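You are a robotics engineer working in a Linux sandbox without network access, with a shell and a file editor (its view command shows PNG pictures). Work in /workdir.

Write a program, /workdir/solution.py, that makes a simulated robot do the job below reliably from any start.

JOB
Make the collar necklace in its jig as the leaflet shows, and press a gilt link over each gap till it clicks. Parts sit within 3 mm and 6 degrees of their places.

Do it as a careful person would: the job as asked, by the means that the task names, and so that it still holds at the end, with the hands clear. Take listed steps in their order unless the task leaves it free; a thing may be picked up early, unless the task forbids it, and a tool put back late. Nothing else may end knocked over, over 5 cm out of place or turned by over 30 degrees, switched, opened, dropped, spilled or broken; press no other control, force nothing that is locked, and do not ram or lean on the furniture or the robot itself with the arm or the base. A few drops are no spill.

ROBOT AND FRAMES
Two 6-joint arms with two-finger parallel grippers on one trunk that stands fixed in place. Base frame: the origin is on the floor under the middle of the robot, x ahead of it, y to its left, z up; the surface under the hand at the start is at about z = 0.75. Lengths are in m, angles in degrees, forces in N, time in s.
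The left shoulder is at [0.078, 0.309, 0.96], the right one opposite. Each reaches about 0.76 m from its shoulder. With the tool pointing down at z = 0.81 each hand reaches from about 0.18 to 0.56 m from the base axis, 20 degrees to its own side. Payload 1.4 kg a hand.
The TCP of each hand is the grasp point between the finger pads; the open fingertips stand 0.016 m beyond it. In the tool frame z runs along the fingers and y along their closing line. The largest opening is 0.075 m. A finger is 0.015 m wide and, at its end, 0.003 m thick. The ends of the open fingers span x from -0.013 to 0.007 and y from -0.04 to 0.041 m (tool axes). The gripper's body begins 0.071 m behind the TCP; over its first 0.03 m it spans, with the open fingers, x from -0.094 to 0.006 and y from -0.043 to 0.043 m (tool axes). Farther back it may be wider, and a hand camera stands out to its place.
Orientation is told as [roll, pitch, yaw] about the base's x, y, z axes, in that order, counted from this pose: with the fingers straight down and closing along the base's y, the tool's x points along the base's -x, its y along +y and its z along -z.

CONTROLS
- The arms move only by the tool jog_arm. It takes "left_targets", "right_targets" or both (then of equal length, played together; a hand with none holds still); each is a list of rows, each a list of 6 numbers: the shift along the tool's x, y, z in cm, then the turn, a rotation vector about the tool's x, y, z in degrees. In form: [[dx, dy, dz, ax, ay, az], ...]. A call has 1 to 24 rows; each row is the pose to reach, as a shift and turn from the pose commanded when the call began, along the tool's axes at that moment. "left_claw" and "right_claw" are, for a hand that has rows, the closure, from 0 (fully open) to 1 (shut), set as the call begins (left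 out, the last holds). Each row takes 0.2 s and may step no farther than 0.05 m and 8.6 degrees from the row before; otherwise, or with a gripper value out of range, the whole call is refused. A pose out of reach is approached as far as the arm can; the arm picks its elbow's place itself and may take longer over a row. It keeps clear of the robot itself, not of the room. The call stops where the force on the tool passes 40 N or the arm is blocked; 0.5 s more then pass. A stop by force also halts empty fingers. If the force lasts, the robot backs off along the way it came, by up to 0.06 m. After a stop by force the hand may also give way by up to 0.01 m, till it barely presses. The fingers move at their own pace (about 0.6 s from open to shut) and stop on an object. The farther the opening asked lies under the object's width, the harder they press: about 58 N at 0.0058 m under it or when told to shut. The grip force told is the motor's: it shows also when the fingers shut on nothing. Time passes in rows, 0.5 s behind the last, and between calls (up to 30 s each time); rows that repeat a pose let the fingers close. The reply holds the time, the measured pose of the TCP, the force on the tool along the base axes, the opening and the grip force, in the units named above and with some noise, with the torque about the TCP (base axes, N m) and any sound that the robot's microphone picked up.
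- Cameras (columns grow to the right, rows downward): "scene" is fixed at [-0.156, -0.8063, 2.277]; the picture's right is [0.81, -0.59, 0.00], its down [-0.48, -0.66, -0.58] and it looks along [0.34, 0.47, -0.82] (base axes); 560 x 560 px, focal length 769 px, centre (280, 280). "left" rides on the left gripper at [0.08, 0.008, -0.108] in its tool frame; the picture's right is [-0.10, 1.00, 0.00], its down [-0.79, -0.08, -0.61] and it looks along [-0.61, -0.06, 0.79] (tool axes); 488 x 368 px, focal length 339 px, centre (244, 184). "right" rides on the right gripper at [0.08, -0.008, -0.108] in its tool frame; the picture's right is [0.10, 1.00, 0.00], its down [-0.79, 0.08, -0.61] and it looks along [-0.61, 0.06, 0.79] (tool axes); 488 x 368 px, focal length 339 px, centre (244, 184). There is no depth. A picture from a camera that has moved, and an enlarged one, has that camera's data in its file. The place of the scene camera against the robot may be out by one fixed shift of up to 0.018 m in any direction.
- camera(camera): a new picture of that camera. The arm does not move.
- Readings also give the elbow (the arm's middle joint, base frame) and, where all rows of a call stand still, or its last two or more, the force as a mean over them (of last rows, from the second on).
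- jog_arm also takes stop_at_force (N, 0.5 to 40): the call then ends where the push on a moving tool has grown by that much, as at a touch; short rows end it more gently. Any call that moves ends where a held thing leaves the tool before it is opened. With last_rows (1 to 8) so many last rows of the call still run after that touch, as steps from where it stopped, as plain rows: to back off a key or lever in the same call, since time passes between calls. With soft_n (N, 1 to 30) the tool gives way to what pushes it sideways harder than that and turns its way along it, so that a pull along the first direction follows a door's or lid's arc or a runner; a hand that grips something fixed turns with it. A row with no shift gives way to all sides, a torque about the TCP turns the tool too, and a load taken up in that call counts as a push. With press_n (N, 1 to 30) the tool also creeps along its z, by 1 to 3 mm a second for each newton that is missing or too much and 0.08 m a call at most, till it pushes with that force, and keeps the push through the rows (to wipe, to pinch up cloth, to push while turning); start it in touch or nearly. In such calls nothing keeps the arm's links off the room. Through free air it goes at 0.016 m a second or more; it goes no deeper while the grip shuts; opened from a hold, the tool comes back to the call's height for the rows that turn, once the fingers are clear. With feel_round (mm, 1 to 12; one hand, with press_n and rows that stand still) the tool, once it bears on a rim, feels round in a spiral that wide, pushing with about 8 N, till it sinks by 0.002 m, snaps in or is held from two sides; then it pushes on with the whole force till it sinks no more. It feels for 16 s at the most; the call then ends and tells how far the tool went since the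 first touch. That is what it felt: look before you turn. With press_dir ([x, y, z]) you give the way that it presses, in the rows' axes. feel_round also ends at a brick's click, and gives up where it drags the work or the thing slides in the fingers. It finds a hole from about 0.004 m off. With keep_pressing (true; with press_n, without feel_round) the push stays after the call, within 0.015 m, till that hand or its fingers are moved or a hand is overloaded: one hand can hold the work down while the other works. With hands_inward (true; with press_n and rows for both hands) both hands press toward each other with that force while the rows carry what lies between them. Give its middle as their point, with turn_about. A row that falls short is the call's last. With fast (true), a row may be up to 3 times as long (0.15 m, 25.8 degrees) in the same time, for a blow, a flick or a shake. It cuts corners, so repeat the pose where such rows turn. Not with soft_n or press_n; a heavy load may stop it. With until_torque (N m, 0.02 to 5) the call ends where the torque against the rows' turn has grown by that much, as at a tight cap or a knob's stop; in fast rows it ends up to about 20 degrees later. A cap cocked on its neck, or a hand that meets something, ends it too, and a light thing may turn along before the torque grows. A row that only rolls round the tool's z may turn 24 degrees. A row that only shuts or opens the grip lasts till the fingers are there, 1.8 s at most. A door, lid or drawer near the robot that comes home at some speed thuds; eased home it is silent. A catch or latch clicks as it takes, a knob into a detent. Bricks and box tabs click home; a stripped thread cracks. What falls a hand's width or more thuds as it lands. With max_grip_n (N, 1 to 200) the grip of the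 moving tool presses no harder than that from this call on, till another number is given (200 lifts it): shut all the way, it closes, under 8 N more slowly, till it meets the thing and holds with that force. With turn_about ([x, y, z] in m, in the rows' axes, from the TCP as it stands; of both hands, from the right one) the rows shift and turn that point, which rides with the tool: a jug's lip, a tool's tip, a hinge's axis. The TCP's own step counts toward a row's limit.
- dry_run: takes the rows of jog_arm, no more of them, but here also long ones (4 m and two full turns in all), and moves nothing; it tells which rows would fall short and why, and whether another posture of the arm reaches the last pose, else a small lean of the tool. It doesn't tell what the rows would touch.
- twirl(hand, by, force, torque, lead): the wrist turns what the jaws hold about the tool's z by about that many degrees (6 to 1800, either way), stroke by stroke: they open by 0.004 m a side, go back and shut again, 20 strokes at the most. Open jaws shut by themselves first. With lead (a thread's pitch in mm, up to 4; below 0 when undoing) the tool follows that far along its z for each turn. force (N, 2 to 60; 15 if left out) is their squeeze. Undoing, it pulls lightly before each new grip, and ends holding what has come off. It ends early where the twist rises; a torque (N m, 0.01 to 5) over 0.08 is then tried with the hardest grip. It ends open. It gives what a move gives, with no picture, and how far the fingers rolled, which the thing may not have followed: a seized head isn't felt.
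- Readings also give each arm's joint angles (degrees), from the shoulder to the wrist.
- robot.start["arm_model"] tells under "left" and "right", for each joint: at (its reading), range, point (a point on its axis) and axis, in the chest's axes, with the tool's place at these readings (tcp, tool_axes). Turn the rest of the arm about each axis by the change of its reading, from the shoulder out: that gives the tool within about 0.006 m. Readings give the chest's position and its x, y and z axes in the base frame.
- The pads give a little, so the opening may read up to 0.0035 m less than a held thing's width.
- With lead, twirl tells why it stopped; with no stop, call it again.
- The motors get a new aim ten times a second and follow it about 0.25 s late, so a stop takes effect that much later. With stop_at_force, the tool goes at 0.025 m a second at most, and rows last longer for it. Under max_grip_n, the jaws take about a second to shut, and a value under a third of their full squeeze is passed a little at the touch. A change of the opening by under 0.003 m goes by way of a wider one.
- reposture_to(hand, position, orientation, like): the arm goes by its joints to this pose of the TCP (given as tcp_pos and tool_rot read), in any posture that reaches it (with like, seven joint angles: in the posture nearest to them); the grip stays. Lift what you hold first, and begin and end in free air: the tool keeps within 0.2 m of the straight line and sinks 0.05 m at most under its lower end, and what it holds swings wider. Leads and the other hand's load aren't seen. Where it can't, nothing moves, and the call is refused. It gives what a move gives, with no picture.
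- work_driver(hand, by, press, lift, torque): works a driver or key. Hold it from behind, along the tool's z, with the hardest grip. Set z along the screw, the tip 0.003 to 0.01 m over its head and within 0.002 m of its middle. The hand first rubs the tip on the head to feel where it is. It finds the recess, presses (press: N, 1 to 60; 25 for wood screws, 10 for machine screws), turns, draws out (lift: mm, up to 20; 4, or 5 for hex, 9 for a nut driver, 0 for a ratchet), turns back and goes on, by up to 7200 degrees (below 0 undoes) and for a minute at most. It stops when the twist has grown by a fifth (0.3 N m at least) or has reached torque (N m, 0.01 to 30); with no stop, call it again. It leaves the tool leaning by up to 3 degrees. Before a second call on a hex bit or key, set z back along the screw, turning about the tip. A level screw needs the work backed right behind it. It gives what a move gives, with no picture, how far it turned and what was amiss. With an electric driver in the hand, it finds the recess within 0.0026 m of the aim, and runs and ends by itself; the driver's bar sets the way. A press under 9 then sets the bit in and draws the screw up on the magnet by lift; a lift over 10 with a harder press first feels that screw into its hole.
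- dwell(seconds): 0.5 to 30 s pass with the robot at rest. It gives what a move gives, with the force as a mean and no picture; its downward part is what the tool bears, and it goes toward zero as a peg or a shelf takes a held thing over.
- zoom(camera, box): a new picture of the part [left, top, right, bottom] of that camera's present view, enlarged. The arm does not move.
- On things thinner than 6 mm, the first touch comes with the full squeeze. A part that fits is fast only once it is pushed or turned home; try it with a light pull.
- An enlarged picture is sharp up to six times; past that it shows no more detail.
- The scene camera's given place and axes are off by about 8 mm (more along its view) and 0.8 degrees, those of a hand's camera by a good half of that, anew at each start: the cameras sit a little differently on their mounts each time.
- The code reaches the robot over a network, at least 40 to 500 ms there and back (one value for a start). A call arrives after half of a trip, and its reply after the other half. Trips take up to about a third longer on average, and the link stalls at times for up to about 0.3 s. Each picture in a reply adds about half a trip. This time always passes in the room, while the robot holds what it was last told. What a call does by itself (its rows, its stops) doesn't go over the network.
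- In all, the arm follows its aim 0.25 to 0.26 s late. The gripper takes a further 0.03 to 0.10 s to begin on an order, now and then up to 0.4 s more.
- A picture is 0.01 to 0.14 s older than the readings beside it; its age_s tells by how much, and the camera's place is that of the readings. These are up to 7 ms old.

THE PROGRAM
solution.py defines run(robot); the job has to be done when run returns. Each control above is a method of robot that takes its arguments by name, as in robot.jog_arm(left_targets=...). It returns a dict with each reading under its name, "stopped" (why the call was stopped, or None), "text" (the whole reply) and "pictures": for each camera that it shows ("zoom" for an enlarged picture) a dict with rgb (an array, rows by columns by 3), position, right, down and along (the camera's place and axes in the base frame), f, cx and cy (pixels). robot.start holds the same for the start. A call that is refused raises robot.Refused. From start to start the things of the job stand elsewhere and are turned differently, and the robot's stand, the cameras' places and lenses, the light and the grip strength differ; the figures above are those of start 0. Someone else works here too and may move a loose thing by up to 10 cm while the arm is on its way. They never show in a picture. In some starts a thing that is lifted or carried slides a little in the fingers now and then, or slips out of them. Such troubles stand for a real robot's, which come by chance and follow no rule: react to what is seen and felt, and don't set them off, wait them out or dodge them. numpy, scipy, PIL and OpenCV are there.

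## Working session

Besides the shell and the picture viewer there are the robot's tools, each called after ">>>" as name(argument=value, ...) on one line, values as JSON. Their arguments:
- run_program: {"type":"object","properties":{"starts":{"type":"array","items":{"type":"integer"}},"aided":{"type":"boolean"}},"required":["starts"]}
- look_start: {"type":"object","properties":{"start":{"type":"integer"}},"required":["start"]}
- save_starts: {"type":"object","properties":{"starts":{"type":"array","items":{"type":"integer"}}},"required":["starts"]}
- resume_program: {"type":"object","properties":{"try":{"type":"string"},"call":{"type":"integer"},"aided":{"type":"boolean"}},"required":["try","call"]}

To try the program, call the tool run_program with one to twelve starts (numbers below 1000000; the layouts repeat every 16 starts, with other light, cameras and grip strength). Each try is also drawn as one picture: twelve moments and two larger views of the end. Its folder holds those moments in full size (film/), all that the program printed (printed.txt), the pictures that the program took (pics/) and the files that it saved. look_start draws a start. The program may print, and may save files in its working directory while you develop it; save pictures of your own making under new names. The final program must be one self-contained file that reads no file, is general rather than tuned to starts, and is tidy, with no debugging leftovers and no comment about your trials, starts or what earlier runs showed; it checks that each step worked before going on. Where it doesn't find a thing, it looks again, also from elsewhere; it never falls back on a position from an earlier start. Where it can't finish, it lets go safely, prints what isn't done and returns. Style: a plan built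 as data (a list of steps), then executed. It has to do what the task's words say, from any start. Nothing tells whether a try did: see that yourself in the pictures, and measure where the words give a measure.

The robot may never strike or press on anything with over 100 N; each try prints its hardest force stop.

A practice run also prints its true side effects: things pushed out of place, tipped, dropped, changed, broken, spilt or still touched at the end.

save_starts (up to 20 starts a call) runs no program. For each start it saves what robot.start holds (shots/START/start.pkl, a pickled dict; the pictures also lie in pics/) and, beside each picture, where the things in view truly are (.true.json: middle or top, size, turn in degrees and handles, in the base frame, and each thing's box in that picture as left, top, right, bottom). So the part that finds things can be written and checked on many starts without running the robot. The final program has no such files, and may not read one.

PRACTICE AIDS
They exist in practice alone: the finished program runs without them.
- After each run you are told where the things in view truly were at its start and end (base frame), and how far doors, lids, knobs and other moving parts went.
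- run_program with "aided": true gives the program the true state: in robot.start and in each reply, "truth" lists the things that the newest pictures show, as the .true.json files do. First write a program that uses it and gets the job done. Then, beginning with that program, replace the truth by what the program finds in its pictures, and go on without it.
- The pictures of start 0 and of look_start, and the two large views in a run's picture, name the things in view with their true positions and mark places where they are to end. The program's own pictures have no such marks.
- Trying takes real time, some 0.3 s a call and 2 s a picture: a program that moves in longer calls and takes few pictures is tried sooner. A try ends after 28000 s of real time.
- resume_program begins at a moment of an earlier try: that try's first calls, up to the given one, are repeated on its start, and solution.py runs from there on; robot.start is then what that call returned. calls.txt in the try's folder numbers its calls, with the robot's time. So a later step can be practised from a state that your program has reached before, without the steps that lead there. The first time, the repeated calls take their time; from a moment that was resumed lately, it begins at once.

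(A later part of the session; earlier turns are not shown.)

```bash
cd /workdir && cat src/b_vision.py src/c_room.py
```

```text
# ------------------------------------------------------------------------------------------ seeing

class Shot:
    """A hand camera's picture; pose has x to the picture's right, y down it and z along the view."""

    def __init__(self, picture, tip, mount, opening, balance):
        self.rgb = cv2.GaussianBlur(np.float32(picture['rgb'] * balance), (0, 0), 0.6)
        self.focal, self.centre = picture['f'], np.array([picture['cx'], picture['cy']]) - 0.5
        self.tip, self.pose, self.opening = tip, tip @ mount, opening
        self.free = np.ones(self.rgb.shape[:2], np.float32)
        palm = np.array(grid((-0.02, 0.008), (-0.06, 0.06), (-0.085, -0.1))).T
        self.blank(*(carried(tip, solid) for solid in finger_solids(opening) + [palm]))

    def blank(self, *solids):
        """Marks what convex solids cover as not to be looked at."""
        for solid in solids:
            corners = cv2.convexHull(self.project(solid).clip(-1e4, 1e4).round().astype(np.int32))
            cv2.fillConvexPoly(self.free, corners, 0)
            cv2.polylines(self.free, [corners], True, 0, int(self.focal / 110) + 1)

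    def seen_from(self, frame):
        """The same picture, with the camera's pose told in another frame."""
        shot = copy.copy(self)
        shot.pose = inv(frame) @ self.pose
        return shot

    @property
    def eye(self):
        return self.pose[:3, 3]

    def project(self, points):
        seen = (points - self.eye) @ self.pose[:3, :3]
        return seen[..., :2] / np.maximum(seen[..., 2:], MM) * self.focal + self.centre

    def ground(self, pixels, height):
        """Where the rays through pixels meet a level plane."""
        rays = (pixels - self.centre) / self.focal @ self.pose[:3, :2].T + self.pose[:3, 2]
        return self.eye + rays * (height - self.eye[Z]) / np.minimum(rays[..., 2:], -0.01)

    def scale(self, point):
        """Pixels a metre, at a point's distance."""
        return self.focal / max((point - self.eye) @ self.pose[:3, 2], 0.05)

    def across(self, points, directions):
        """Unit vectors in the picture at right angles to edges through the points."""
        return unit(self.project(points + MM * directions) - self.project(points))[:, ::-1] * [1, -1]

    def sight_planes(self, pixels, normals):
        """Normals of the planes through the camera and through lines in the picture."""
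        lean = (normals * (self.centre - pixels)).sum(1) / self.focal
        return unit(np.c_[normals, lean]) @ self.pose[:3, :3].T


def sample(image, pixels):
    pixels = np.float32(pixels)
    return cv2.remap(image, pixels[..., 0], pixels[..., 1], cv2.INTER_LINEAR)


def warmth(rgb):
    """High on the jig's pale wood and low on its rims, with or without a sheen."""
    return (rgb[..., 1] - 0.88 * rgb[..., 2]).clip(0) + 8


def likeness(kind, rgb):
    """How much colours look like those of a kind of thing, from 0 to 1."""
    hue, saturation, value = np.moveaxis(cv2.cvtColor(rgb, cv2.COLOR_RGB2HSV), -1, 0)
    saturation = saturation * value / (value + 8)
    if kind == 'white':
        return ramp(rgb.min(-1), 95, 150) * ramp(saturation, 0.26, 0.14)
    if kind == 'finger':
        return ramp(value, 170, 110) * ramp(rgb[..., 0] - rgb[..., 2], 45, 20)
    if kind == 'link':
        saturation = (rgb[..., 1] - rgb[..., 2]) / (rgb[..., 1] + 8)
    middle, width, pale, full = {
        'red': (5, 14, 0.3, 0.5), 'green': (135, 28, 0.2, 0.4), 'blue': (238, 16, 0.25, 0.45),
        'yellow': (57, 12, 0.28, 0.48), 'link': (50, 17, 0.28, 0.46), 'wood': (35, 20, 0.1, 0.2)}[kind]
    return ramp(abs((hue - middle + 180) % 360 - 180), width + 7, width) * ramp(saturation, pale, full)


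def surface_likeness(kind, rgb):
    """As likeness(), but white may lie in shadow, paint may be paled by a sheen, and gilt is redder than yellow."""
    if kind == 'link':
        redness = (rgb[..., 0] - rgb[..., 1]) / (np.ptp(rgb, axis=-1) + 1)
        return likeness(kind, rgb) * ramp(redness, 0.05, 0.22).clip(0.4)
    if kind == 'white':
        return np.sqrt(ramp(rgb.min(-1), 45, 220)) * ramp(np.ptp(rgb, axis=-1) / (rgb.max(-1) + 8), 0.26, 0.14)
    if kind not in PAINTS:
        return likeness(kind, rgb)
    sheen = (rgb.min(-1, keepdims=True) - 90).clip(0) * (0.5 if kind == 'yellow' else 1)
    paled = np.maximum(likeness(kind, rgb - sheen), likeness('white', rgb) * (1 - likeness('wood', rgb)))
    return np.maximum(likeness(kind, rgb), paled)


def peak(scores, offsets):
    """For each row of scores: the offset of its highest value, between samples, and that value."""
    rows, best = np.arange(len(scores)), scores.argmax(1)
    inner = best.clip(1, len(offsets) - 2)
    before, top, after = (scores[rows, inner + k] for k in (-1, 0, 1))
    between = ((after - before) / np.maximum(4 * top - 2 * before - 2 * after, 1e-6)).clip(-0.5, 0.5)
    return offsets[inner] + between * (offsets[1] - offsets[0]), top * (best == inner)


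# points: on the model, in its own frame; planes: where the picture shows them; support: 0 to 1.
Edges = namedtuple('Edges', 'points planes support')
NO_EDGES = Edges(np.zeros((0, 3)), np.zeros((0, 3)), np.zeros(0))


class Fit(namedtuple('Fit', 'pose matched in_sight stiffness')):
    """A pose, with how many of the model's edge points the pictures bear out, of so many in sight."""

    @property
    def share(self):
        return self.matched / max(self.in_sight, 25)


def rim_edges(shot, pose, reach, hidden=None):
    """Finds the dark bands of the jig's rims within reach of where a pose of the jig puts them."""
    world = carried(pose, RIMS)
    pixels, normals = shot.project(world), shot.across(world[:, 0], RIM_DIRECTIONS @ pose[:3, :3].T)
    extent, rows = (pixels * normals[:, None]).sum(2), np.arange(len(RIMS))
    first, last = extent.argmin(1), extent.argmax(1)
    scale = shot.scale(pose[:3, 3])
    span, side = max(reach * scale, 2), max(0.7 * MM * scale, 0.8)
    offsets, step = np.arange(-span, span + 0.1, 0.5), normals[:, None]
    falls, usable = [], 1
    for corner, out in ((first, -side * step), (last, side * step)):
        line = pixels[rows, corner][:, None] + offsets[:, None] * step
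        beside, on = (warmth(sample(shot.rgb, line + way)) for way in (out, -out))
        falls.append((beside - on).clip(0) / beside.max(1, keepdims=True))
        usable = usable * likeness('wood', sample(shot.rgb, line + 2.5 * out)) * sample(shot.free, line)
    offset, strength = peak(2 * np.sqrt(falls[0] * falls[1]) * usable, offsets)
    middle = (pixels[rows, first] + pixels[rows, last]) / 2
    keep = sample(shot.free, middle[None])[0] > 0.99
    if hidden:
        keep &= ~hidden(world.mean(1), shot.eye)
    planes = shot.sight_planes(middle + offset[:, None] * normals, normals)
    return Edges((RIMS[rows, first] + RIMS[rows, last])[keep] / 2, planes[keep], ramp(strength, 0.1, 0.25)[keep])


def outline_probes(shot, shape, pose):
    """Points on a shape's outline and top edges, their outward ways in the picture, and which are creases."""
    solids = [carried(pose, solid) for solid in shape.solids]
    loops = [solid[cv2.convexHull(np.float32(shot.project(solid)), returnPoints=False)[:, 0]] for solid in solids]
    borders = [np.float32(shot.project(loop)) for loop in loops]
    probes = []
    for loop in loops + ([] if shape.top is None else [carried(pose, shape.top)]):
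        crease = len(probes) == len(loops)
        points, directions = along_edges(loop, 1.5 * MM)
        pixels, normals = shot.project(points), shot.across(points, directions)
        normals *= np.sign(((pixels - pixels.mean(0)) * normals).sum(1))[:, None]
        beyond = pixels + normals * 0.8 * MM * shot.scale(points[0])
        inside = np.array([any(cv2.pointPolygonTest(border, tuple(p), False) > 0 for border in borders)
                           for p in beyond])
        probes.append(np.c_[points, normals, inside][inside == crease])
    probes = np.vstack(probes)
    return probes[:, :3], probes[:, 3:5], probes[:, 5] > 0


def outline_edges(shot, pose, reach, kind, shape, hidden=None):
    """Finds the edges of a thing within reach of where a pose of it puts them."""
    points, normals, crease = outline_probes(shot, shape, pose)
    pixels, scale = shot.project(points), shot.scale(pose[:3, 3])
    keep = sample(shot.free, pixels[None])[0] > 0.99
    if hidden:
        keep &= ~hidden(points, shot.eye)
    if not keep.any():
        return NO_EDGES
    points, pixels, normals, crease = points[keep], pixels[keep], normals[keep], crease[keep]
    span, side = max(reach * scale, 1.5), max(0.7 * MM * scale, 1.5)
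    offsets, out = np.arange(-span, span + 0.1, 0.5), normals[:, None]
    line = pixels[:, None] + offsets[:, None] * out
    inner, outer = (sample(shot.rgb, line + way * out) for way in (-0.9, 0.9))
    within, without = (sum(surface_likeness(kind, sample(shot.rgb, line + way * k * side * out)) for k in (1, 2)) / 2
                       for way in (-1, 1))
    without = np.maximum(without, 0.8 * surface_likeness(kind, sample(shot.rgb, line + 4 * side * out)))
    contrast = norm(inner - outer, axis=2) / (norm(inner + outer, axis=2).mean(1, keepdims=True) / 2 + 30)
    brighter = (inner - outer).mean(2)
    lit = (brighter > 0) & (np.ptp(outer, axis=2) - np.ptp(inner, axis=2) < 0.2 * brighter)  # and not a white dot
    fitting = np.where(crease[:, None], within * lit, ramp(within - without, 0.05, 0.5))
    scores = contrast * fitting * (sample(shot.free, line + side * out) > 0.99)
    offset, strength = peak(scores * (1 - 0.5 * (offsets / span) ** 2), offsets)
    planes = shot.sight_planes(pixels + offset[:, None] * normals, normals)
    return Edges(carried(inv(pose), points), planes, ramp(strength, 0.03, 0.1))


def refine(guess, doubt, shots, find_edges, reaches_mm, prior=None):
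    """Moves a pose until its model's edges lie on those in the shots; doubt weighs the prior pose."""
    pose, prior = guess, guess if prior is None else prior
    for reach in np.array(reaches_mm) * MM:
        found = [find_edges(shot, pose, reach) for shot in shots]
        points, planes, support = (np.concatenate(column) for column in zip(*found))
        wanted = np.concatenate([edges.planes @ shot.eye for edges, shot in zip(found, shots)])
        for _ in range(3):
            world = carried(pose, points)
            miss = wanted - (planes * world).sum(1)
            slopes = np.c_[planes, np.cross(world - pose[:3, 3], planes)]
            weight = support / (1 + (2 * miss / reach) ** 2) ** 2 / (0.3 * MM + reach / 4) ** 2
            stiffness = slopes.T @ (slopes * weight[:, None]) + np.diag(doubt ** -2)
            pull = slopes.T @ (weight * miss) + motion_between(pose, prior) / doubt ** 2
            pose = nudged(pose, np.linalg.solve(stiffness, pull))
    return Fit(pose, (support * ramp(abs(miss), reach, reach / 3)).sum(), len(points), stiffness)


def fit_part(kind, guess, doubt, shots, reaches_mm=(5, 4, 3, 2, 1.3, 1), hidden=None, prior=None):
    def find_edges(shot, pose, reach):
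        return outline_edges(shot, pose, reach, kind, SHAPES[kind], hidden)
    return refine(guess, doubt, shots, find_edges, reaches_mm, prior)


def search_jig(shot, near, radius, yaws):
    """Seeks the rims' pattern round a pose, allowing for a camera that is some degrees off."""
    cell, half = 3 * MM, 44
    size = int(0.012 * shot.scale(near[:3, 3])) | 1
    dark = cv2.morphologyEx(np.log(warmth(shot.rgb)), cv2.MORPH_BLACKHAT, np.ones((size, size), np.uint8))
    wood = cv2.erode(cv2.blur(likeness('wood', shot.rgb), (5, 5)), np.ones((5, 5), np.uint8))
    dark = cv2.GaussianBlur(dark.clip(0, 0.5) * wood * shot.free, (0, 0), 2)
    patterns = []
    for yaw in yaws:
        pattern = np.zeros((2 * half + 1,) * 2, np.float32)
        spots = (carried(turn(Z, yaw), RIMS.mean(1)) / cell).round().astype(int) + half
        pattern[spots[:, X], spots[:, Y]] = 1
        patterns.append(cv2.GaussianBlur(pattern, (0, 0), 1) - cv2.GaussianBlur(pattern, (0, 0), 3))
    ticks = np.arange(-radius - half * cell, radius + half * cell, cell)
    plane = level(np.array(grid(ticks, ticks)).T, 0).reshape(len(ticks), len(ticks), 3)
    best, best_pose = -np.inf, near
    for rise, roll, pitch in itertools.product((-0.02, 0, 0.02), *[np.array([-6, -2, 2, 6]) * DEG] * 2):
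        pose = near @ shift(z=rise) @ turn(X, roll) @ turn(Y, pitch)
        flat = sample(dark, shot.project(carried(pose, plane)))
        for yaw, pattern in zip(yaws, patterns):
            _, score, _, (column, row) = cv2.minMaxLoc(cv2.matchTemplate(flat, pattern, cv2.TM_CCORR))
            if score > best:
                best, best_pose = score, pose @ shift(ticks[row + half], ticks[column + half]) @ turn(Z, yaw)
    return refine(best_pose, spread(30, 10), [shot], rim_edges, (10, 8, 6, 4, 2.5, 1.5, 1.2))


def resting_ways(kind):
    """The ways a part can lie on a level surface: for each, its poses at all yaws."""
    if kind != 'link':
        return [turn(Z, np.arange(0, 360, 10) * DEG) @ shift(z=PLAQUE_HEIGHT / 2)]
    return [turn(Z, np.arange(0, span, 12) * DEG) @ shift(z=height) @ turn(X, roll * DEG)
            for roll, span, height in ((0, 180, LINK_SIZE[Z] / 2 + PEG_LENGTH), (90, 180, LINK_SIZE[Y] / 2),
                                       (-90, 180, LINK_SIZE[Y] / 2), (180, 180, LINK_SIZE[Z] / 2))]


def best_overlay(kind, poses, shots):
    """Of poses that differ in yaw only, the one whose outline covers the kind's colour best, shifted there."""
    shape, middle = SHAPES[kind], poses[0, :3, 3]
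    moves = np.array(grid(np.arange(-18, 19, 1.5), np.arange(-18, 19, 1.5), np.arange(-9, 13, 3))).T * MM
    scores = np.zeros((len(poses), len(moves))) - abs(moves[:, Z]) / MM
    half = int(norm(shape.size) / 2 / MM) + 8
    for shot in shots:
        cell, centre = shot.scale(middle) * MM, shot.project(middle)
        spots = ((shot.project(middle + moves) - centre) / cell).round().astype(int)
        reach = abs(spots).max()
        pixels = centre + cell * np.dstack(np.meshgrid(*[np.arange(-reach - half, reach + half + 1)] * 2))
        evidence = (likeness(kind, sample(shot.rgb, pixels)) - 0.4) * sample(shot.free, pixels)
        for score, pose in zip(scores, poses):
            mask = np.zeros((2 * half + 1,) * 2, np.float32)
            for solid in [shape.top] if kind == 'white' else shape.solids:
                corners = (shot.project(carried(pose, solid)) - centre) / cell + half
                cv2.fillConvexPoly(mask, cv2.convexHull(corners.round().astype(np.int32)), 1)
            mask -= 0.3 * cv2.dilate(mask, np.ones((7, 7), np.uint8))
            match = cv2.matchTemplate(np.float32(evidence), mask, cv2.TM_CCORR)
            score += match[spots[:, 1] + reach, spots[:, 0] + reach]
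    which, move = np.unravel_index(scores.argmax(), scores.shape)
    return shift(*moves[move]) @ poses[which]


def recognise(kind, spot, shots, relief):
    """The pose of a part that lies near a spot of a surface, whichever way up."""
    def fitted(guess, tilt):
        return fit_part(kind, guess, spread(8, (tilt, tilt, 10)), shots, hidden=relief.hides)

    def merit(fit):
        points = carried(fit.pose, np.vstack(SHAPES[kind].solids))
        sunk = (relief.height(points[:, None] + level(circle(3 * MM, 6), 0)).min(1) - points[:, Z]).max()
        afloat = relief.gap(points, 3).min()
        return fit.matched - 0.5 * fit.in_sight - 30 * ramp(sunk, 2 * MM, 7 * MM) - 10 * ramp(afloat, 3 * MM, 8 * MM)

    flat = [fitted(best_overlay(kind, shift(*spot) @ poses, shots), 0.05) for poses in resting_ways(kind)]
    leaning = [fitted(nudged(fit.pose, np.r_[0, 0, 0, lean, 0]), 10) for fit in flat for lean in circle(12 * DEG, 4)]
    flat, leaning = max(flat, key=merit), max(leaning, key=merit)
    plainly = abs(leaning.pose[Z, :3]).max() < np.cos(5 * DEG) and merit(leaning) > merit(flat) + 0.05 * flat.in_sight
    return leaning if plainly else flat


def colour_share(kind, pose, shot, hidden):
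    """How much of a part's middle shows its colour in a shot; None where it is out of sight."""
    size = SHAPES[kind].size
    points = carried(pose, level(circle(0.42, 24) * size[:2], 0 if kind == 'link' else size[Z] / 2))
    pixels = shot.project(points)[None]
    seen = (sample(shot.free, pixels)[0] > 0.99) & ~hidden(points, shot.eye)
    return surface_likeness(kind, sample(shot.rgb, pixels))[0, seen].mean() if seen.mean() > 0.7 else None


def likely_spots(kind, shots, relief):
    """Places where the shots show a patch of a part's colour and size, the likeliest first."""
    cell = 2 * MM
    xs, ys = np.arange(-0.22, 0.26, cell), np.arange(-0.58, 0.58, cell)
    plane = level(np.array(grid(xs, ys)).T, RAIL_Z).reshape(len(xs), len(ys), 3)
    blur = np.sqrt(SHAPES[kind].size[:2].prod()) / cell / 3
    total, views = 0, 0
    for shot in shots:
        pixels = shot.project(plane).clip(-1e4, 1e4)
        patches = sample(np.float32(likeness(kind, shot.rgb) * shot.free), pixels)
        total += (cv2.GaussianBlur(patches, (0, 0), blur) - 1.2 * cv2.GaussianBlur(patches, (0, 0), 2.5 * blur)).clip(0)
        views += sample(shot.free, pixels)
    scores = np.float32(total / np.maximum(cv2.GaussianBlur(views, (0, 0), blur), 1))
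    peaks = (scores == cv2.dilate(scores, np.ones((11, 11), np.uint8))) & (scores > 0.08)
    peaks &= relief.height(plane) < 0.79
    note('spots', kind, sorted(np.c_[scores[peaks] * 100, plane[peaks][:, :2] / MM].astype(int).tolist())[::-1][:12])
    return plane[peaks][np.argsort(-scores[peaks])]


# --------------------------------------------------------------------------------------- obstacles

class Relief:
    """The height of everything on the table, in cells of a millimetre."""
    CORNER, CELLS = np.array([-0.7, -0.85]), (1150, 1700)

    def __init__(self, heights):
        self.grown = {0: heights}

    @classmethod
    def of_bench(cls, robot_place):
        heights = np.full(cls.CELLS, TABLE_Z, np.float32)
        relief = cls(heights)
        relief.add(rectangle(-0.175, 0.135, -0.37, 0.37), BOARD_Z)
        relief.add(circle(JIG_RADIUS, 60), JIG_Z)
        for quarter in range(4):
            stop = carried(turn(Z, quarter * np.pi / 2), level(rectangle(0.127, 0.135, -0.02, 0.02), 0))
            relief.add(stop[:, :2], RAIL_Z)
        for x, side in itertools.product(SLOT_XS, (-1, 1)):
            relief.add(rectangle(x + side * 0.003, x + side * 0.009, *SLOT_YS), RAIL_Z)
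        for bearing in POCKETS:
            rim = cls.cells(widened(pocket_outline(bearing), 3 * MM))
            cv2.polylines(heights, [rim[:, ::-1].copy()], True, JIG_Z + RIM_HEIGHT)
        relief.add(rectangle(0.212, 0.45, -0.85, 0.85), 0.795)  # other people's things lie round the board
        relief.add(rectangle(0.255, 0.45, -0.85, 0.85), 0.86)
        for side, start in ((1, 0.44), (-1, 0.55)):
            relief.add(rectangle(-0.25, 0.45, side * start, side * 0.85), 0.82)
        for x in np.arange(0.137, 0.29, 0.002):  # the leaflet leans back
            relief.add(rectangle(x, 0.3, -0.185, 0.245), 0.765 + (x - 0.137) * 1.7)
        for outline, height in ((rectangle(-0.2, 0.147, -0.47, 0.47), 0.898), (circle(0.13), 1.6),
                                (circle(0.09) + [0.06, 0.3], 1.1), (circle(0.09) + [0.06, -0.3], 1.1)):
            relief.add(carried(robot_place, level(outline, 0))[:, :2], height)
        return relief

    @classmethod
    def cells(cls, points):
        return ((points[..., :2] - cls.CORNER) / MM).round().clip(0, np.array(cls.CELLS) - 1).astype(np.int32)

    def add(self, outline, height):
        cells = self.cells(outline)
        low, high = cells.min(0), cells.max(0) + 1
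        window = self.grown[0][low[X]:high[X], low[Y]:high[Y]]
        block = np.zeros_like(window)
        cv2.fillConvexPoly(block, cv2.convexHull((cells - low)[:, ::-1].copy()), float(height))
        np.maximum(window, block, out=window)

    def with_parts(self, parts, floor=0.0):
        relief = Relief(self.grown[0].clip(floor))
        for part in parts:
            for solid in part.solids:
                relief.add(solid[:, :2], solid[:, Z].max())
        return relief

    def height(self, points, margin_mm=0):
        """The highest thing within a margin of the points' places."""
        if margin_mm not in self.grown:
            disc = cv2.getStructuringElement(cv2.MORPH_ELLIPSE, (2 * margin_mm + 1,) * 2)
            self.grown[margin_mm] = cv2.dilate(self.grown[0], disc)
        cells = self.cells(points)
        return self.grown[margin_mm][cells[..., X], cells[..., Y]]

    def gap(self, points, margin_mm=0):
        return points[..., Z] - self.height(points, margin_mm)

    def hides(self, points, eye):
        """Which points cannot be seen from the eye."""
        path = points[:, None] + unit(eye - points)[:, None] * np.arange(1, 40)[:, None] * MM
        return (self.gap(path) < -1.2 * MM).any(1)

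    def hides_in_pocket(self, points, eye):
        return self.hides(points, eye) | (points[:, Z] < JIG_Z + 2 * RIM_HEIGHT)


HAND_CORNERS = np.array([(-96, 0, -65), (-5.5, 0, 0), (6, 0, 0), (99, 0, -123)]) * MM  # of its side view


def hand_points(opening):
    """Points on the fingers, the palm and the camera, in the tip's frame."""
    ups = np.array([0, 3, 6, 10, 14, 19, 25, 36, 48, 65, 87]) * MM
    backs, fronts, thicks = (np.interp(ups, FINGER[:, 0], FINGER[:, k]) for k in (1, 2, 3))
    fingers = [(x, side * (opening / 2 + y), -up) for up, back, front, thick in zip(ups, backs, fronts, thicks)
               for x in np.linspace(back, front, 3) for y in (0, max(thick, 3 * MM)) for side in (-1, 1)]
    camera = [(x, y, -up) for x, up in ((0.06, 0.1), (0.099, 0.123), (0.115, 0.145)) for y in (-0.032, 0, 0.032)]
    return np.array(fingers + camera)


def arm_points(joints):
    """Points round the forearm and the wrist, from the arm's own base."""
    _, fore, pitch, wrist, _, _ = arm_frames(joints)
    ring = level(circle(0.04, 8), 0)
    round_fore = np.vstack([ring + [-0.03, 0, z] for z in (0.12, 0.18, 0.24)])
    round_pitch = np.vstack([ring[:, [0, 2, 1]] + [0, y, 0] for y in (-0.04, 0.04)])
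    round_wrist = np.vstack([ring + [0, 0, 0.08], ring + [0, 0, 0.04]]
                            + [ring[:, [2, 0, 1]] + [x, 0, 0] for x in (-0.095, -0.05, 0.035)])
    return np.concatenate([carried(fore, round_fore), carried(pitch, round_pitch), carried(wrist, round_wrist)], -2)


def hand_gap(relief, tips, opening, margin_mm):
    """How far the hand is from touching anything; points far from the tip are granted less."""
    points = hand_points(opening)
    return (relief.gap(carried(tips, points), margin_mm) - 0.035 * norm(points[:, [X, Z]], axis=1)).min(-1)


# ------------------------------------------------------------------------------------------- grasps

# tip: the hand's pose in the part's frame; width: what the jaws close on; cost: how poor a hold it is.
Grasps = namedtuple('Grasps', 'tip width cost')


def grasps_across(frame, width, pitches, cost):
    """Grasps that close along a frame's y at its origin; a negative pitch lowers the camera's side."""
    pad_spots = np.array([(0, 3, 0), (3.5, 2, 0.1), (-3, 2, 0.1), (2, 3.5, 0), (4, 1, 1)])  # x and depth in mm, cost
    flip, pitch, spot = grid((0, np.pi), pitches, range(len(pad_spots)))
    across, depth, extra = pad_spots[spot].T
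    tips = frame @ turn(Z, flip) @ turn(Y, np.pi + pitch * DEG) @ shift(-across * MM, 0, depth * MM)
    return Grasps(tips, np.full(len(tips), width), cost + extra)


def grasps_of(kind):
    shape = SHAPES[kind]
    if kind == 'link':
        round_about = np.arange(-180, 180, 5)
        families = [grasps_across(turn(Z, np.pi / 2), shape.size[X], round_about, 0),
                    grasps_across(np.eye(4), shape.size[Y], round_about[::2], 2),
                    grasps_across(turn(X, np.pi / 2), shape.size[Z], (-10, 0, 10, 170, 180, 190), 3)]
    else:
        pitches, corner = np.arange(-70, 51, 10), shape.top[shape.top[:, X].argmax()]
        families = [grasps_across(shift(x * MM, 0, 2 * MM), shape.size[Y], pitches, abs(x) / 10) for x in (0, -7, 7)]
        families.append(grasps_across(shift(0, corner[Y], MM) @ turn(Z, np.pi / 2), shape.size[X], pitches, 3))
    return Grasps(*(np.concatenate(column) for column in zip(*families)))


GRASPS = {kind: grasps_of(kind) for kind in SHAPES}
```

```bash
cd /workdir && cat src/d_arm.py src/e_bench.py
```

```text
# ------------------------------------------------------------------------------------------ an arm

# How an arm truly stands: its base in the work frame, errors of its joint readings, its give under
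# its own weight, and the turn of its camera about the tip.
Errors = namedtuple('Errors', 'base joints sag camera')
ERROR_DOUBT = Errors(spread((300, 300, 12), (1, 1, 10)), np.r_[0.01, [2.5] * 5] * DEG,
                     np.array([0.1, 0.3, 0.3, 0.3, 0.3]) * DEG, np.full(3, 0.5 * DEG))
FRICTION = np.array([0.1, 0.32, 0.12, 0.18, 0.16, 0.18]) * DEG  # how far the joints stop short of their aim
STIFFNESS = np.array([80, 80, 80, 10, 10, 10])  # of the joints, in N m a radian
BACKLASH = 0.13 * DEG  # of the first joint


class Arm:
    """Moves one arm by poses in the work frame and takes its camera's pictures."""

    def __init__(self, robot, name, side):
        self.robot, self.name, self.side = robot, name, side
        self.told_base = shift(0.06, 0.3 * side, 0.96)
        self.errors = Errors(*(np.zeros_like(doubt) for doubt in ERROR_DOUBT))
        self.balance = np.ones(3)
        self.slack = 0.0
        self.clicks = 0
        self.joints = self.aim = self.told_joints(self.told_tip(robot.start))
        self.read(robot.start)
        self.whole_view = robot.start['pictures'][name]
        self.mount = self.told_mount = inv(self.told_tip(robot.start)) @ self.told_camera(self.whole_view)

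    # -- readings

    def told_tip(self, reply):
        tcp = shift(*reply[self.name + '_tcp_pos'])
        tcp[:3, :3] = Rotation.from_euler('xyz', reply[self.name + '_tool_rot'], degrees=True).as_matrix()
        return tcp @ turn(Y, np.pi) @ TIP_FROM_TCP

    @staticmethod
    def told_camera(picture):
        pose = shift(*picture['position'])
        pose[:3, :3] = Rotation.from_matrix(np.c_[picture['right'], picture['down'], picture['along']]).as_matrix()
        return pose

    def told_joints(self, tip):
        return arm_joints(inv(self.told_base) @ tip)

    def note_joints(self, joints):
        self.slack = np.clip(self.slack + joints[0] - self.joints[0], -BACKLASH, BACKLASH)
        self.joints = joints

    def read(self, reply):
        self.note_joints(self.told_joints(self.told_tip(reply)))
        self.opening = reply[self.name + '_grip_width']
        self.force = np.array(reply[self.name + '_wrist_force'])
        self.clicks += 'snap' in reply['text'] or 'click' in reply['text']

    # -- the calibrated model

    @property
    def base(self):
        return nudged(self.told_base, self.errors.base)

    @property
    def posture(self):
        """The joint readings without the backlash."""
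        return self.joints - np.eye(6)[0] * self.slack

    @property
    def tip(self):
        return self.tip_at(self.posture)

    @property
    def camera_mount(self):
        return nudged(np.eye(4), np.r_[0, 0, 0, self.errors.camera]) @ self.mount

    def sag_at(self, joints):
        return np.insert(self.errors.sag * gravity_torques(joints), 0, 0, axis=-1)

    def tip_at(self, joints):
        return self.base @ arm_frames(joints + self.errors.joints + self.sag_at(joints))[-1]

    def joints_for(self, tips):
        joints = arm_joints(inv(self.base) @ tips, JOINT_LOW[2] + self.errors.joints[2]) - self.errors.joints
        return joints - self.sag_at(joints)

    def ease(self, tips):
        """How far the joints stay from their limits at these poses; below zero they are out of reach."""
        joints = arm_joints(inv(self.base) @ tips) - self.errors.joints
        return np.minimum(joints - JOINT_LOW, JOINT_HIGH - joints).min(-1)

    def body_gap(self, relief, tips):
        return relief.gap(carried(self.base, arm_points(arm_joints(inv(self.base) @ tips))), 4).min(-1)

    def calibrate(self, sightings):
        """Fits the arm's errors to sightings: a posture, the jig's pose in the camera and how firm that is."""
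        postures, seen, firmness = (np.array(column) for column in zip(*sightings))
        doubt = np.concatenate(ERROR_DOUBT)
        weights = np.linalg.cholesky(inv(inv(firmness) + np.diag(spread(0.3, 0.06) ** 2)))

        def misfit(scaled):
            self.errors = Errors(*np.split(scaled * doubt, np.cumsum([len(d) for d in ERROR_DOUBT])[:-1]))
            jigs = self.tip_at(postures) @ self.camera_mount @ seen
            return np.r_[np.ravel([motion_between(JIG, jig) @ w for jig, w in zip(jigs, weights)]), scaled]

        rough = least_squares(misfit, np.concatenate(self.errors) / doubt, method='lm', max_nfev=200)
        misfit(least_squares(misfit, rough.x, loss='cauchy', f_scale=3, max_nfev=8).x)

    # -- motion

    def play(self, postures, opening=None, **options):
        """Runs through a list of postures; tells whether the robot let it run to the end."""
        if opening is not None:
            options[self.name + '_claw'] = float(np.clip(1 - opening / WIDEST, 0, 1))
        for first in range(0, len(postures), 24):
            chunk = np.array([self.aim, *postures[first:first + 24]])
            tcps = arm_frames(chunk)[-1] @ inv(TIP_FROM_TCP)
            rows = [motion_between(np.eye(4), step) / spread(10, 1) for step in inv(tcps[0]) @ tcps[1:]]
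            reply = self.robot.jog_arm(**{self.name + '_targets': np.array(rows).tolist()}, **options)
            self.read(reply)
            note(reply, self)
            if reply['stopped'] or 'commanded pose is now' in reply['text']:
                self.aim = self.joints
                return False
            self.aim = chunk[-1]
            if 'out of reach' in reply['text'] or abs(self.aim - self.joints).max() > 9 * DEG:
                self.take_up_aim()
                return False
        return True

    def take_up_aim(self):
        """Makes the arm's present pose its commanded one."""
        self.aim = self.joints
        tcp = self.told_base @ arm_frames(self.aim)[-1] @ inv(TIP_FROM_TCP) @ turn(Y, np.pi)
        angles = Rotation.from_matrix(tcp[:3, :3]).as_euler('xyz', degrees=True)
        self.read(self.robot.reposture_to(hand=self.name, position=tcp[:3, 3].tolist(), orientation=angles.tolist()))

    def sweep(self, path, pace=1.0, opening=None):
        """Follows a finely divided path of postures, starting and ending gently."""
        tips = arm_frames(path)[-1]
        steps = np.array([motion_between(a, b) for a, b in zip(tips, tips[1:])])
        effort = np.maximum(norm(steps[:, :3], axis=1) / 0.044, norm(steps[:, 3:], axis=1) / (7.8 * DEG))
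        progress = np.r_[0, np.cumsum(np.maximum(effort, abs(np.diff(path, axis=0)).max(1) / (12 * DEG)))]
        rows = np.arange(int(progress[-1] / pace) + 3)
        marks = np.cumsum(np.minimum(np.minimum(rows, rows[::-1]) + 1, 3))
        postures = np.array([np.interp(marks / marks[-1] * progress[-1], progress, q) for q in path.T]).T
        if not self.play([*postures, postures[-1]], opening):
            raise Setback(f'the {self.name} arm was stopped on its way')

    def travel(self, goal, relief, opening=None, load=None):
        """Goes to a posture by the smallest detour that clears everything; load: points of a held part."""
        sunk = -hand_gap(relief, self.tip, self.opening, 4)
        if sunk > 0:
            self.rise(min(sunk + 0.01, 0.05))
        part = np.linspace(0, 1, 61)[:, None]
        hump = np.minimum(5 * np.minimum(part, 1 - part), 1)
        openings = {self.opening, self.opening if opening is None else opening}
        best, best_path = -np.inf, None
        for lift, fold in itertools.product((0, 2, 4, 7, 11, 16, 24, 35), (0, 0.8, -0.6)):
            path = self.aim + (goal - self.aim) * part + hump * lift * DEG * np.array([0, -1, fold, 0, 0, 0])
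            tips = self.tip_at(path)
            gaps = [self.body_gap(relief, tips)] + [hand_gap(relief, tips, o, 4) for o in openings]
            if load is not None:
                gaps.append(relief.gap(carried(tips, load), 4).min(-1))
            gap = np.min(gaps, axis=0)
            from_ends = [norm(tips[:, :3, 3] - tips[end, :3, 3], axis=1) for end in (0, -1)]
            wanted = np.minimum(gap[0] + 0.1 * from_ends[0], gap[-1] + 0.1 * from_ends[1]).clip(None, 0.018)
            spare = (gap - wanted).min()
            if spare > best:
                best, best_path = spare, path
            if spare > -2 * MM:
                break
        self.sweep(best_path, 1.0 if load is None else 0.8, opening)

    def slide(self, tip, step=5 * MM, opening=None, bias=0.0):
        """Goes straight to a pose, aiming past it by the joints' friction; tells whether it ran freely."""
        start = self.tip
        motion = motion_between(start, tip)
        count = max(2, int(np.ceil(max(norm(motion[:3]) / step, norm(motion[3:]) / (4 * DEG)))))
        postures = self.joints_for(np.array([nudged(start, motion * (k + 1) / count) for k in range(count)]))
        way = ((postures - self.posture) / (0.1 * DEG)).clip(-1, 1)
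        postures[:, 0] += way[:, 0] * BACKLASH + (1 - abs(way[:, 0])) * self.slack
        return self.play(postures + way * FRICTION + bias, opening)

    def settle(self, tip, level_mm=0.7, height_mm=1.0, tries=8):
        """Corrects the hand's place until it is within the tolerances; tells whether it got there."""
        bias = np.zeros(6)
        for attempt in range(tries + 1):
            miss = (tip[:3, 3] - self.tip[:3, 3]) / MM
            if norm(miss[:2]) < level_mm and abs(miss[Z]) < height_mm:
                return True
            if attempt == tries or not self.slide(tip, bias=bias):
                return False
            bias += (0.35 * (self.joints_for(tip) - self.posture)).clip(-0.1 * DEG, 0.1 * DEG)

    def rise(self, height):
        goal = shift(z=height) @ self.tip
        if not (self.slide(goal, 6 * MM) or self.slide(goal, 6 * MM)):
            raise Setback(f'the {self.name} hand cannot be lifted')

    def push(self, tip, forces):
        """Aims so far off a pose that the soft arm, held there, pushes with each of the forces in turn."""
        posture = self.joints_for(tip)
        levers = (self.tip_at(posture + MM * np.eye(6)) - self.tip_at(posture))[:, :3, 3] / MM
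        self.play(posture + np.array(forces) @ levers.T / STIFFNESS)
        note('push', mm(motion_between(tip, self.tip)), self.force)

    def ease_off(self):
        self.play([self.joints] * 2)

    def set_jaws(self, opening, **options):
        self.play([self.aim] * 3, opening, **options)

    # -- pictures

    def shoot(self, point=None, width=0.1):
        """A picture: the whole view, or enlarged to so many metres round a point."""
        if point is None:
            reply = self.robot.camera(camera=self.name)
        else:
            whole = self.whole_view
            seen = carried(inv(self.tip @ self.camera_mount), point[None])[0]
            size = np.array(whole['rgb'].shape[1::-1])
            half = size / 2 * np.clip(width * whole['f'] / seen[Z] / size[0], 0.2, 0.95)
            middle = np.clip(seen[:2] / seen[Z] * whole['f'] + [whole['cx'], whole['cy']], half, size - half)
            reply = self.robot.zoom(camera=self.name, box=[int(v) for v in np.r_[middle - half, middle + half]])
        picture, = reply['pictures'].values()
        self.note_joints(self.told_joints(self.told_camera(picture) @ inv(self.told_mount)))
        return Shot(picture, self.tip, self.camera_mount, self.opening, self.balance)

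    def viewpoints(self, point, relief, distances, slants, rolls=(0,), above=0.3, room=0.02):
        """Free poses that show a point beyond the fingertips, with the direction from it to the camera."""
        bearing, slant, roll, distance = grid(np.arange(-180, 180, 15), slants, rolls, distances)
        cameras = (shift(*point) @ turn(Z, (bearing + 90) * DEG) @ turn(X, np.pi - slant * DEG)
                   @ turn(Z, roll * DEG) @ shift(z=-distance) @ turn(X, -above))
        tips = cameras @ inv(self.camera_mount)
        tips = tips[self.ease(tips) > 2 * DEG]
        gaps = [self.body_gap(relief, tips)] + [hand_gap(relief, tips, opening, 4) for opening in (0, WIDEST)]
        tips = tips[np.min(gaps, axis=0) > room]
        return tips, (tips @ self.camera_mount)[:, :3, 3] - point


# ------------------------------------------------------------------------- getting to know the bench

class Part:
    """A plaque or link that has been found; bearing is that of its seat, once it sits there."""

    def __init__(self, kind, pose, bearing=None):
        self.kind, self.pose, self.bearing = kind, pose, bearing

    @property
    def place(self):
        return self.pose[:3, 3]

    @property
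    def bottom(self):
        return np.vstack(self.solids)[:, Z].min()

    @property
    def solids(self):
        return [carried(self.pose, solid) for solid in SHAPES[self.kind].solids]


KIT = Counter(step.kind for step in PLAN if step.kind)
OVERLOOKS = [[(-0.08, -0.2), (0.08, -0.24), (0.08, -0.38), (-0.08, -0.36), (-0.07, 0.2), (0.06, 0.3), (-0.07, 0.36)],
             [(0, 0.45), (0.15, 0.3), (0.05, 0.15), (-0.15, 0), (0.03, 0), (0.15, -0.25), (0, -0.48)]]
LEAFLET = np.array([(x, y, z) for x, z in ((0.137, 0.76), (0.29, 1.02)) for y in (-0.185, 0.245)])


class Bench:
    """Both arms, what is known of the things on the table, and the ways to find out more."""

    def __init__(self, robot):
        self.left, self.right = self.arms = Arm(robot, 'left', 1), Arm(robot, 'right', -1)
        self.parts = []
        self.hints = []  # places where a part has gone missing
        self.active = None
        self.ground = None

    def relief(self, without=None):
        return self.ground.with_parts(part for part in self.parts if part is not without)

    def airspace(self):
        """The relief, raised to the height of any part that has not been found."""
        return self.ground.with_parts(self.parts, floor=BOARD_Z + 0.02)

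    def park(self, arm):
        """Takes an arm up and out to its own side."""
        rest = np.array([60 * arm.side, -8, 108, 76, 0, 0]) * DEG
        if self.ground is None:
            arm.sweep(np.linspace(arm.aim, rest, 40))
        else:
            arm.travel(rest, self.airspace())

    def take_turn(self, arm):
        if self.active not in (None, arm):
            self.park(self.active)
        self.active = arm

    def calibrate(self):
        for arm in self.arms:
            self.park(arm)
        for arm in self.arms:
            self.take_turn(arm)
            sightings = [self.first_sighting(arm)]
            tried = [arm.posture]
            while len(sightings) < 11 and len(tried) < 24:
                arm.calibrate(sightings)
                self.ground = Relief.of_bench(arm.base @ inv(arm.told_base))
                if len(sightings) >= 4 and arm.mount is arm.told_mount:
                    self.find_fingers(arm)
                room = 0.06 if arm.mount is arm.told_mount else 0.03
                tips, _ = arm.viewpoints(JIG[:3, 3], self.ground, (0.22, 0.28, 0.35, 0.43), (5, 20, 35, 45, 55),
                                         (-30, 0, 30), 0.25, room)
                postures = arm.joints_for(tips)
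                novelty = norm((postures[:, None] - tried) * [2.5, 1.5, 1, 1, 1, 0.6], axis=2).min(1)
                tried.append(postures[novelty.argmax()])
                arm.travel(tried[-1], self.ground)
                shot = arm.shoot()
                fit = search_jig(shot, JIG, 0.06, np.arange(-10, 11, 5) * DEG)
                if fit.matched > max(50, 0.5 * fit.in_sight):
                    sightings.append((arm.posture, inv(shot.pose) @ fit.pose, fit.stiffness))
            if len(sightings) < 7 or arm.mount is arm.told_mount:
                raise Setback(f'the {arm.name} camera does not show the jig and the fingers well enough')
            arm.calibrate(sightings)
            note(arm.name, mm(arm.errors.base), arm.errors.joints / DEG, np.std([mm(motion_between(JIG, arm.tip_at(q) @ arm.camera_mount @ K)) for q, K, _ in sightings], 0))

    def first_sighting(self, arm):
        """Looks for the jig from high above the table ahead, and takes the colour balance from its wood."""
        for x, y in ((0.43, 0), (0.5, -0.08), (0.35, 0.08), (0.5, 0.15), (0.35, -0.15)):
            point = np.array([x, y, JIG_Z])
            tips, _ = arm.viewpoints(point, Relief(np.zeros(Relief.CELLS, np.float32)), (0.42, 0.46), (35, 42, 50),
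                                     above=0.2)
            postures = arm.joints_for(tips)
            arm.sweep(np.linspace(arm.aim, postures[arm.ease(tips).argmax()], 40), opening=0.0)
            shot = arm.shoot()
            fit = search_jig(shot, shift(*point), 0.16, np.arange(-20, 20, 5) * DEG)
            turned = [refine(fit.pose @ turn(Z, k * 40 * DEG), spread(5, 2), [shot], rim_edges, (1.5,))
                      for k in (0, 1, -1)]
            fit = max(turned, key=lambda f: f.matched - 0.5 * f.in_sight + 4 * (f is turned[0]))
            if fit.matched > max(50, 0.5 * fit.in_sight):
                wood = sample(shot.rgb, shot.project(carried(fit.pose, level(circle(0.08, 99), 0)))[None])
                colour = np.median(wood[likeness('wood', wood) > 0.5], axis=0)
                arm.balance = np.array([1.11, 1, 0.77]) * colour[1] / colour
                arm.errors = arm.errors._replace(base=motion_between(arm.told_base, JIG @ inv(fit.pose) @ arm.told_base))
                return arm.posture, inv(shot.pose) @ fit.pose, fit.stiffness
        raise Setback(f'the {arm.name} camera does not find the jig')

    def find_fingers(self, arm):
        """Measures where the fingertips are in the camera, against the bright wood of the jig."""
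        tips, views = arm.viewpoints(JIG[:3, 3], self.ground, (0.2, 0.22, 0.25, 0.3), (20, 30, 40, 50, 60),
                                     above=0.08, room=0.025)
        cost = norm(views, axis=1) / unit(views)[:, Z] ** 0.5
        arm.travel(arm.joints_for(tips[cost.argmin()]), self.ground)
        shots = []
        for opening in (0.06, 0.04, 0.02):
            arm.set_jaws(opening)
            shot = arm.shoot(carried(arm.tip, np.array([[0, 0, -0.01]]))[0], 0.11)
            shot.pose, shot.free = arm.told_mount, np.ones_like(shot.free)
            shots.append(shot)

        def find_edges(shot, pose, reach):
            fingers = Shape(finger_solids(shot.opening, 1), None, None)
            return outline_edges(shot, pose, reach, 'finger', fingers, lambda p, _: p[:, Z] < pose[Z, 3] - 0.016)

        fit = refine(np.eye(4), spread(10, 0.01), shots, find_edges, (12, 8, 6, 4, 2, 1.5, 1, 0.6))
        if fit.matched > 0.6 * fit.in_sight:
            arm.mount = inv(fit.pose) @ arm.told_mount
        arm.set_jaws(0.0)

    # -- finding the parts

    def arm_near(self, point):
        """The arm that is best placed to look at a point, with the other one out of its way."""
        arm = min(self.arms, key=lambda a: norm((point - a.base[:3, 3])[:2]) - 0.1 * (a is self.active))
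        self.take_turn(arm)
        return arm

    def go_look(self, arm, point, distances, slant, unlike=None):
        """Brings the camera to look at a point at about a slant, if asked from another side than an earlier shot."""
        airspace = self.airspace()
        tips, views = arm.viewpoints(point, airspace, distances, (5, 15, 30, 45, 55), (-40, 0, 40), room=0.012)
        if not len(tips):
            raise Setback(f'the {arm.name} camera cannot be brought to look there')
        postures = arm.joints_for(tips)
        cost = abs(np.arccos(unit(views)[:, Z]) / DEG - slant) / 15 + 15 * norm(views, axis=1)
        cost += 0.5 * norm(postures - arm.aim, axis=1) + 0.3 * abs(postures[:, 4:]).sum(1)
        cost += 5 * self.relief().hides(np.tile(point + [0, 0, 0.012], (len(views), 1)), point + views)
        if unlike is not None:
            cost += 6 * ramp(unit(views) @ unit(unlike.eye - point), 0.75, 1)
        arm.travel(postures[cost.argmin()], airspace, opening=0.0)

    def close_ups(self, point, width=0.14):
        """Two enlarged pictures of a place, from different sides."""
        arm, shots = self.arm_near(point), []
        for slant in (15, 45):
            self.go_look(arm, point, (0.2, 0.24, 0.28, 0.34), slant, *shots)
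            shots.append(arm.shoot(point, width))
        return shots

    def discount_known(self, shots):
        """Forgets the loose parts that are no longer in their places, and blanks the known ones in the shots."""
        for part in list(self.parts):
            shares = [colour_share(part.kind, part.pose, shot, self.ground.hides) for shot in shots]
            if part.bearing is None and max((s for s in shares if s is not None), default=1) < 0.3:
                note('gone', part.kind, part.pose[:3, 3] / MM, shares)
                self.parts.remove(part)
                self.hints.append(part.place[:2])
        self.blank_known(shots)

    def blank_known(self, shots):
        """Seated parts stay in view unless their like is sought, since something may have fallen on them."""
        for shot, part in itertools.product(shots, self.parts):
            if part.bearing is None or part.kind in self.missing():
                shot.blank(*part.solids)

    def examine(self, kind, point):
        """Looks closely for a part near a point, and adds it to the known ones."""
        shots = self.close_ups(point)
        self.discount_known(shots)
        relief = self.relief()
        spot = np.r_[point[:2], np.percentile(relief.height(point + level(circle(0.012), 0)), 30)]
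        fit = recognise(kind, spot, shots, relief)
        note('examine', kind, (point / MM).round(), versus(kind, fit))
        if fit.share > 0.58 and fit.matched > 40:
            self.parts.append(Part(kind, fit.pose))

    def missing(self):
        return KIT - Counter(part.kind for part in self.parts)

    def search(self, places):
        """Looks over some places from high up, then closely at whatever may be a missing part."""
        shots = []
        for point in level(np.array(places), BOARD_Z):
            arm = self.arm_near(point)
            self.go_look(arm, point, (0.38, 0.44), 15)
            shots.append(arm.shoot())
            shots[-1].blank(LEAFLET)
        self.discount_known(shots)
        for kind in (*PAINTS, 'white', 'link'):
            leads = list(likely_spots(kind, shots, self.ground)) if self.missing()[kind] else []
            del leads[self.missing()[kind] + 3:]
            while best := range(min(self.missing()[kind], len(leads))):
                self.examine(kind, leads.pop(min(best, key=lambda i: norm(leads[i] - self.active.tip[:3, 3]))))
            self.blank_known(shots)

    def survey(self):
        """Checks that the known parts are still in their places, and finds the others."""
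        self.hints = []
        for places in OVERLOOKS * 2:
            self.search(places)
            if not self.missing():
                break
```

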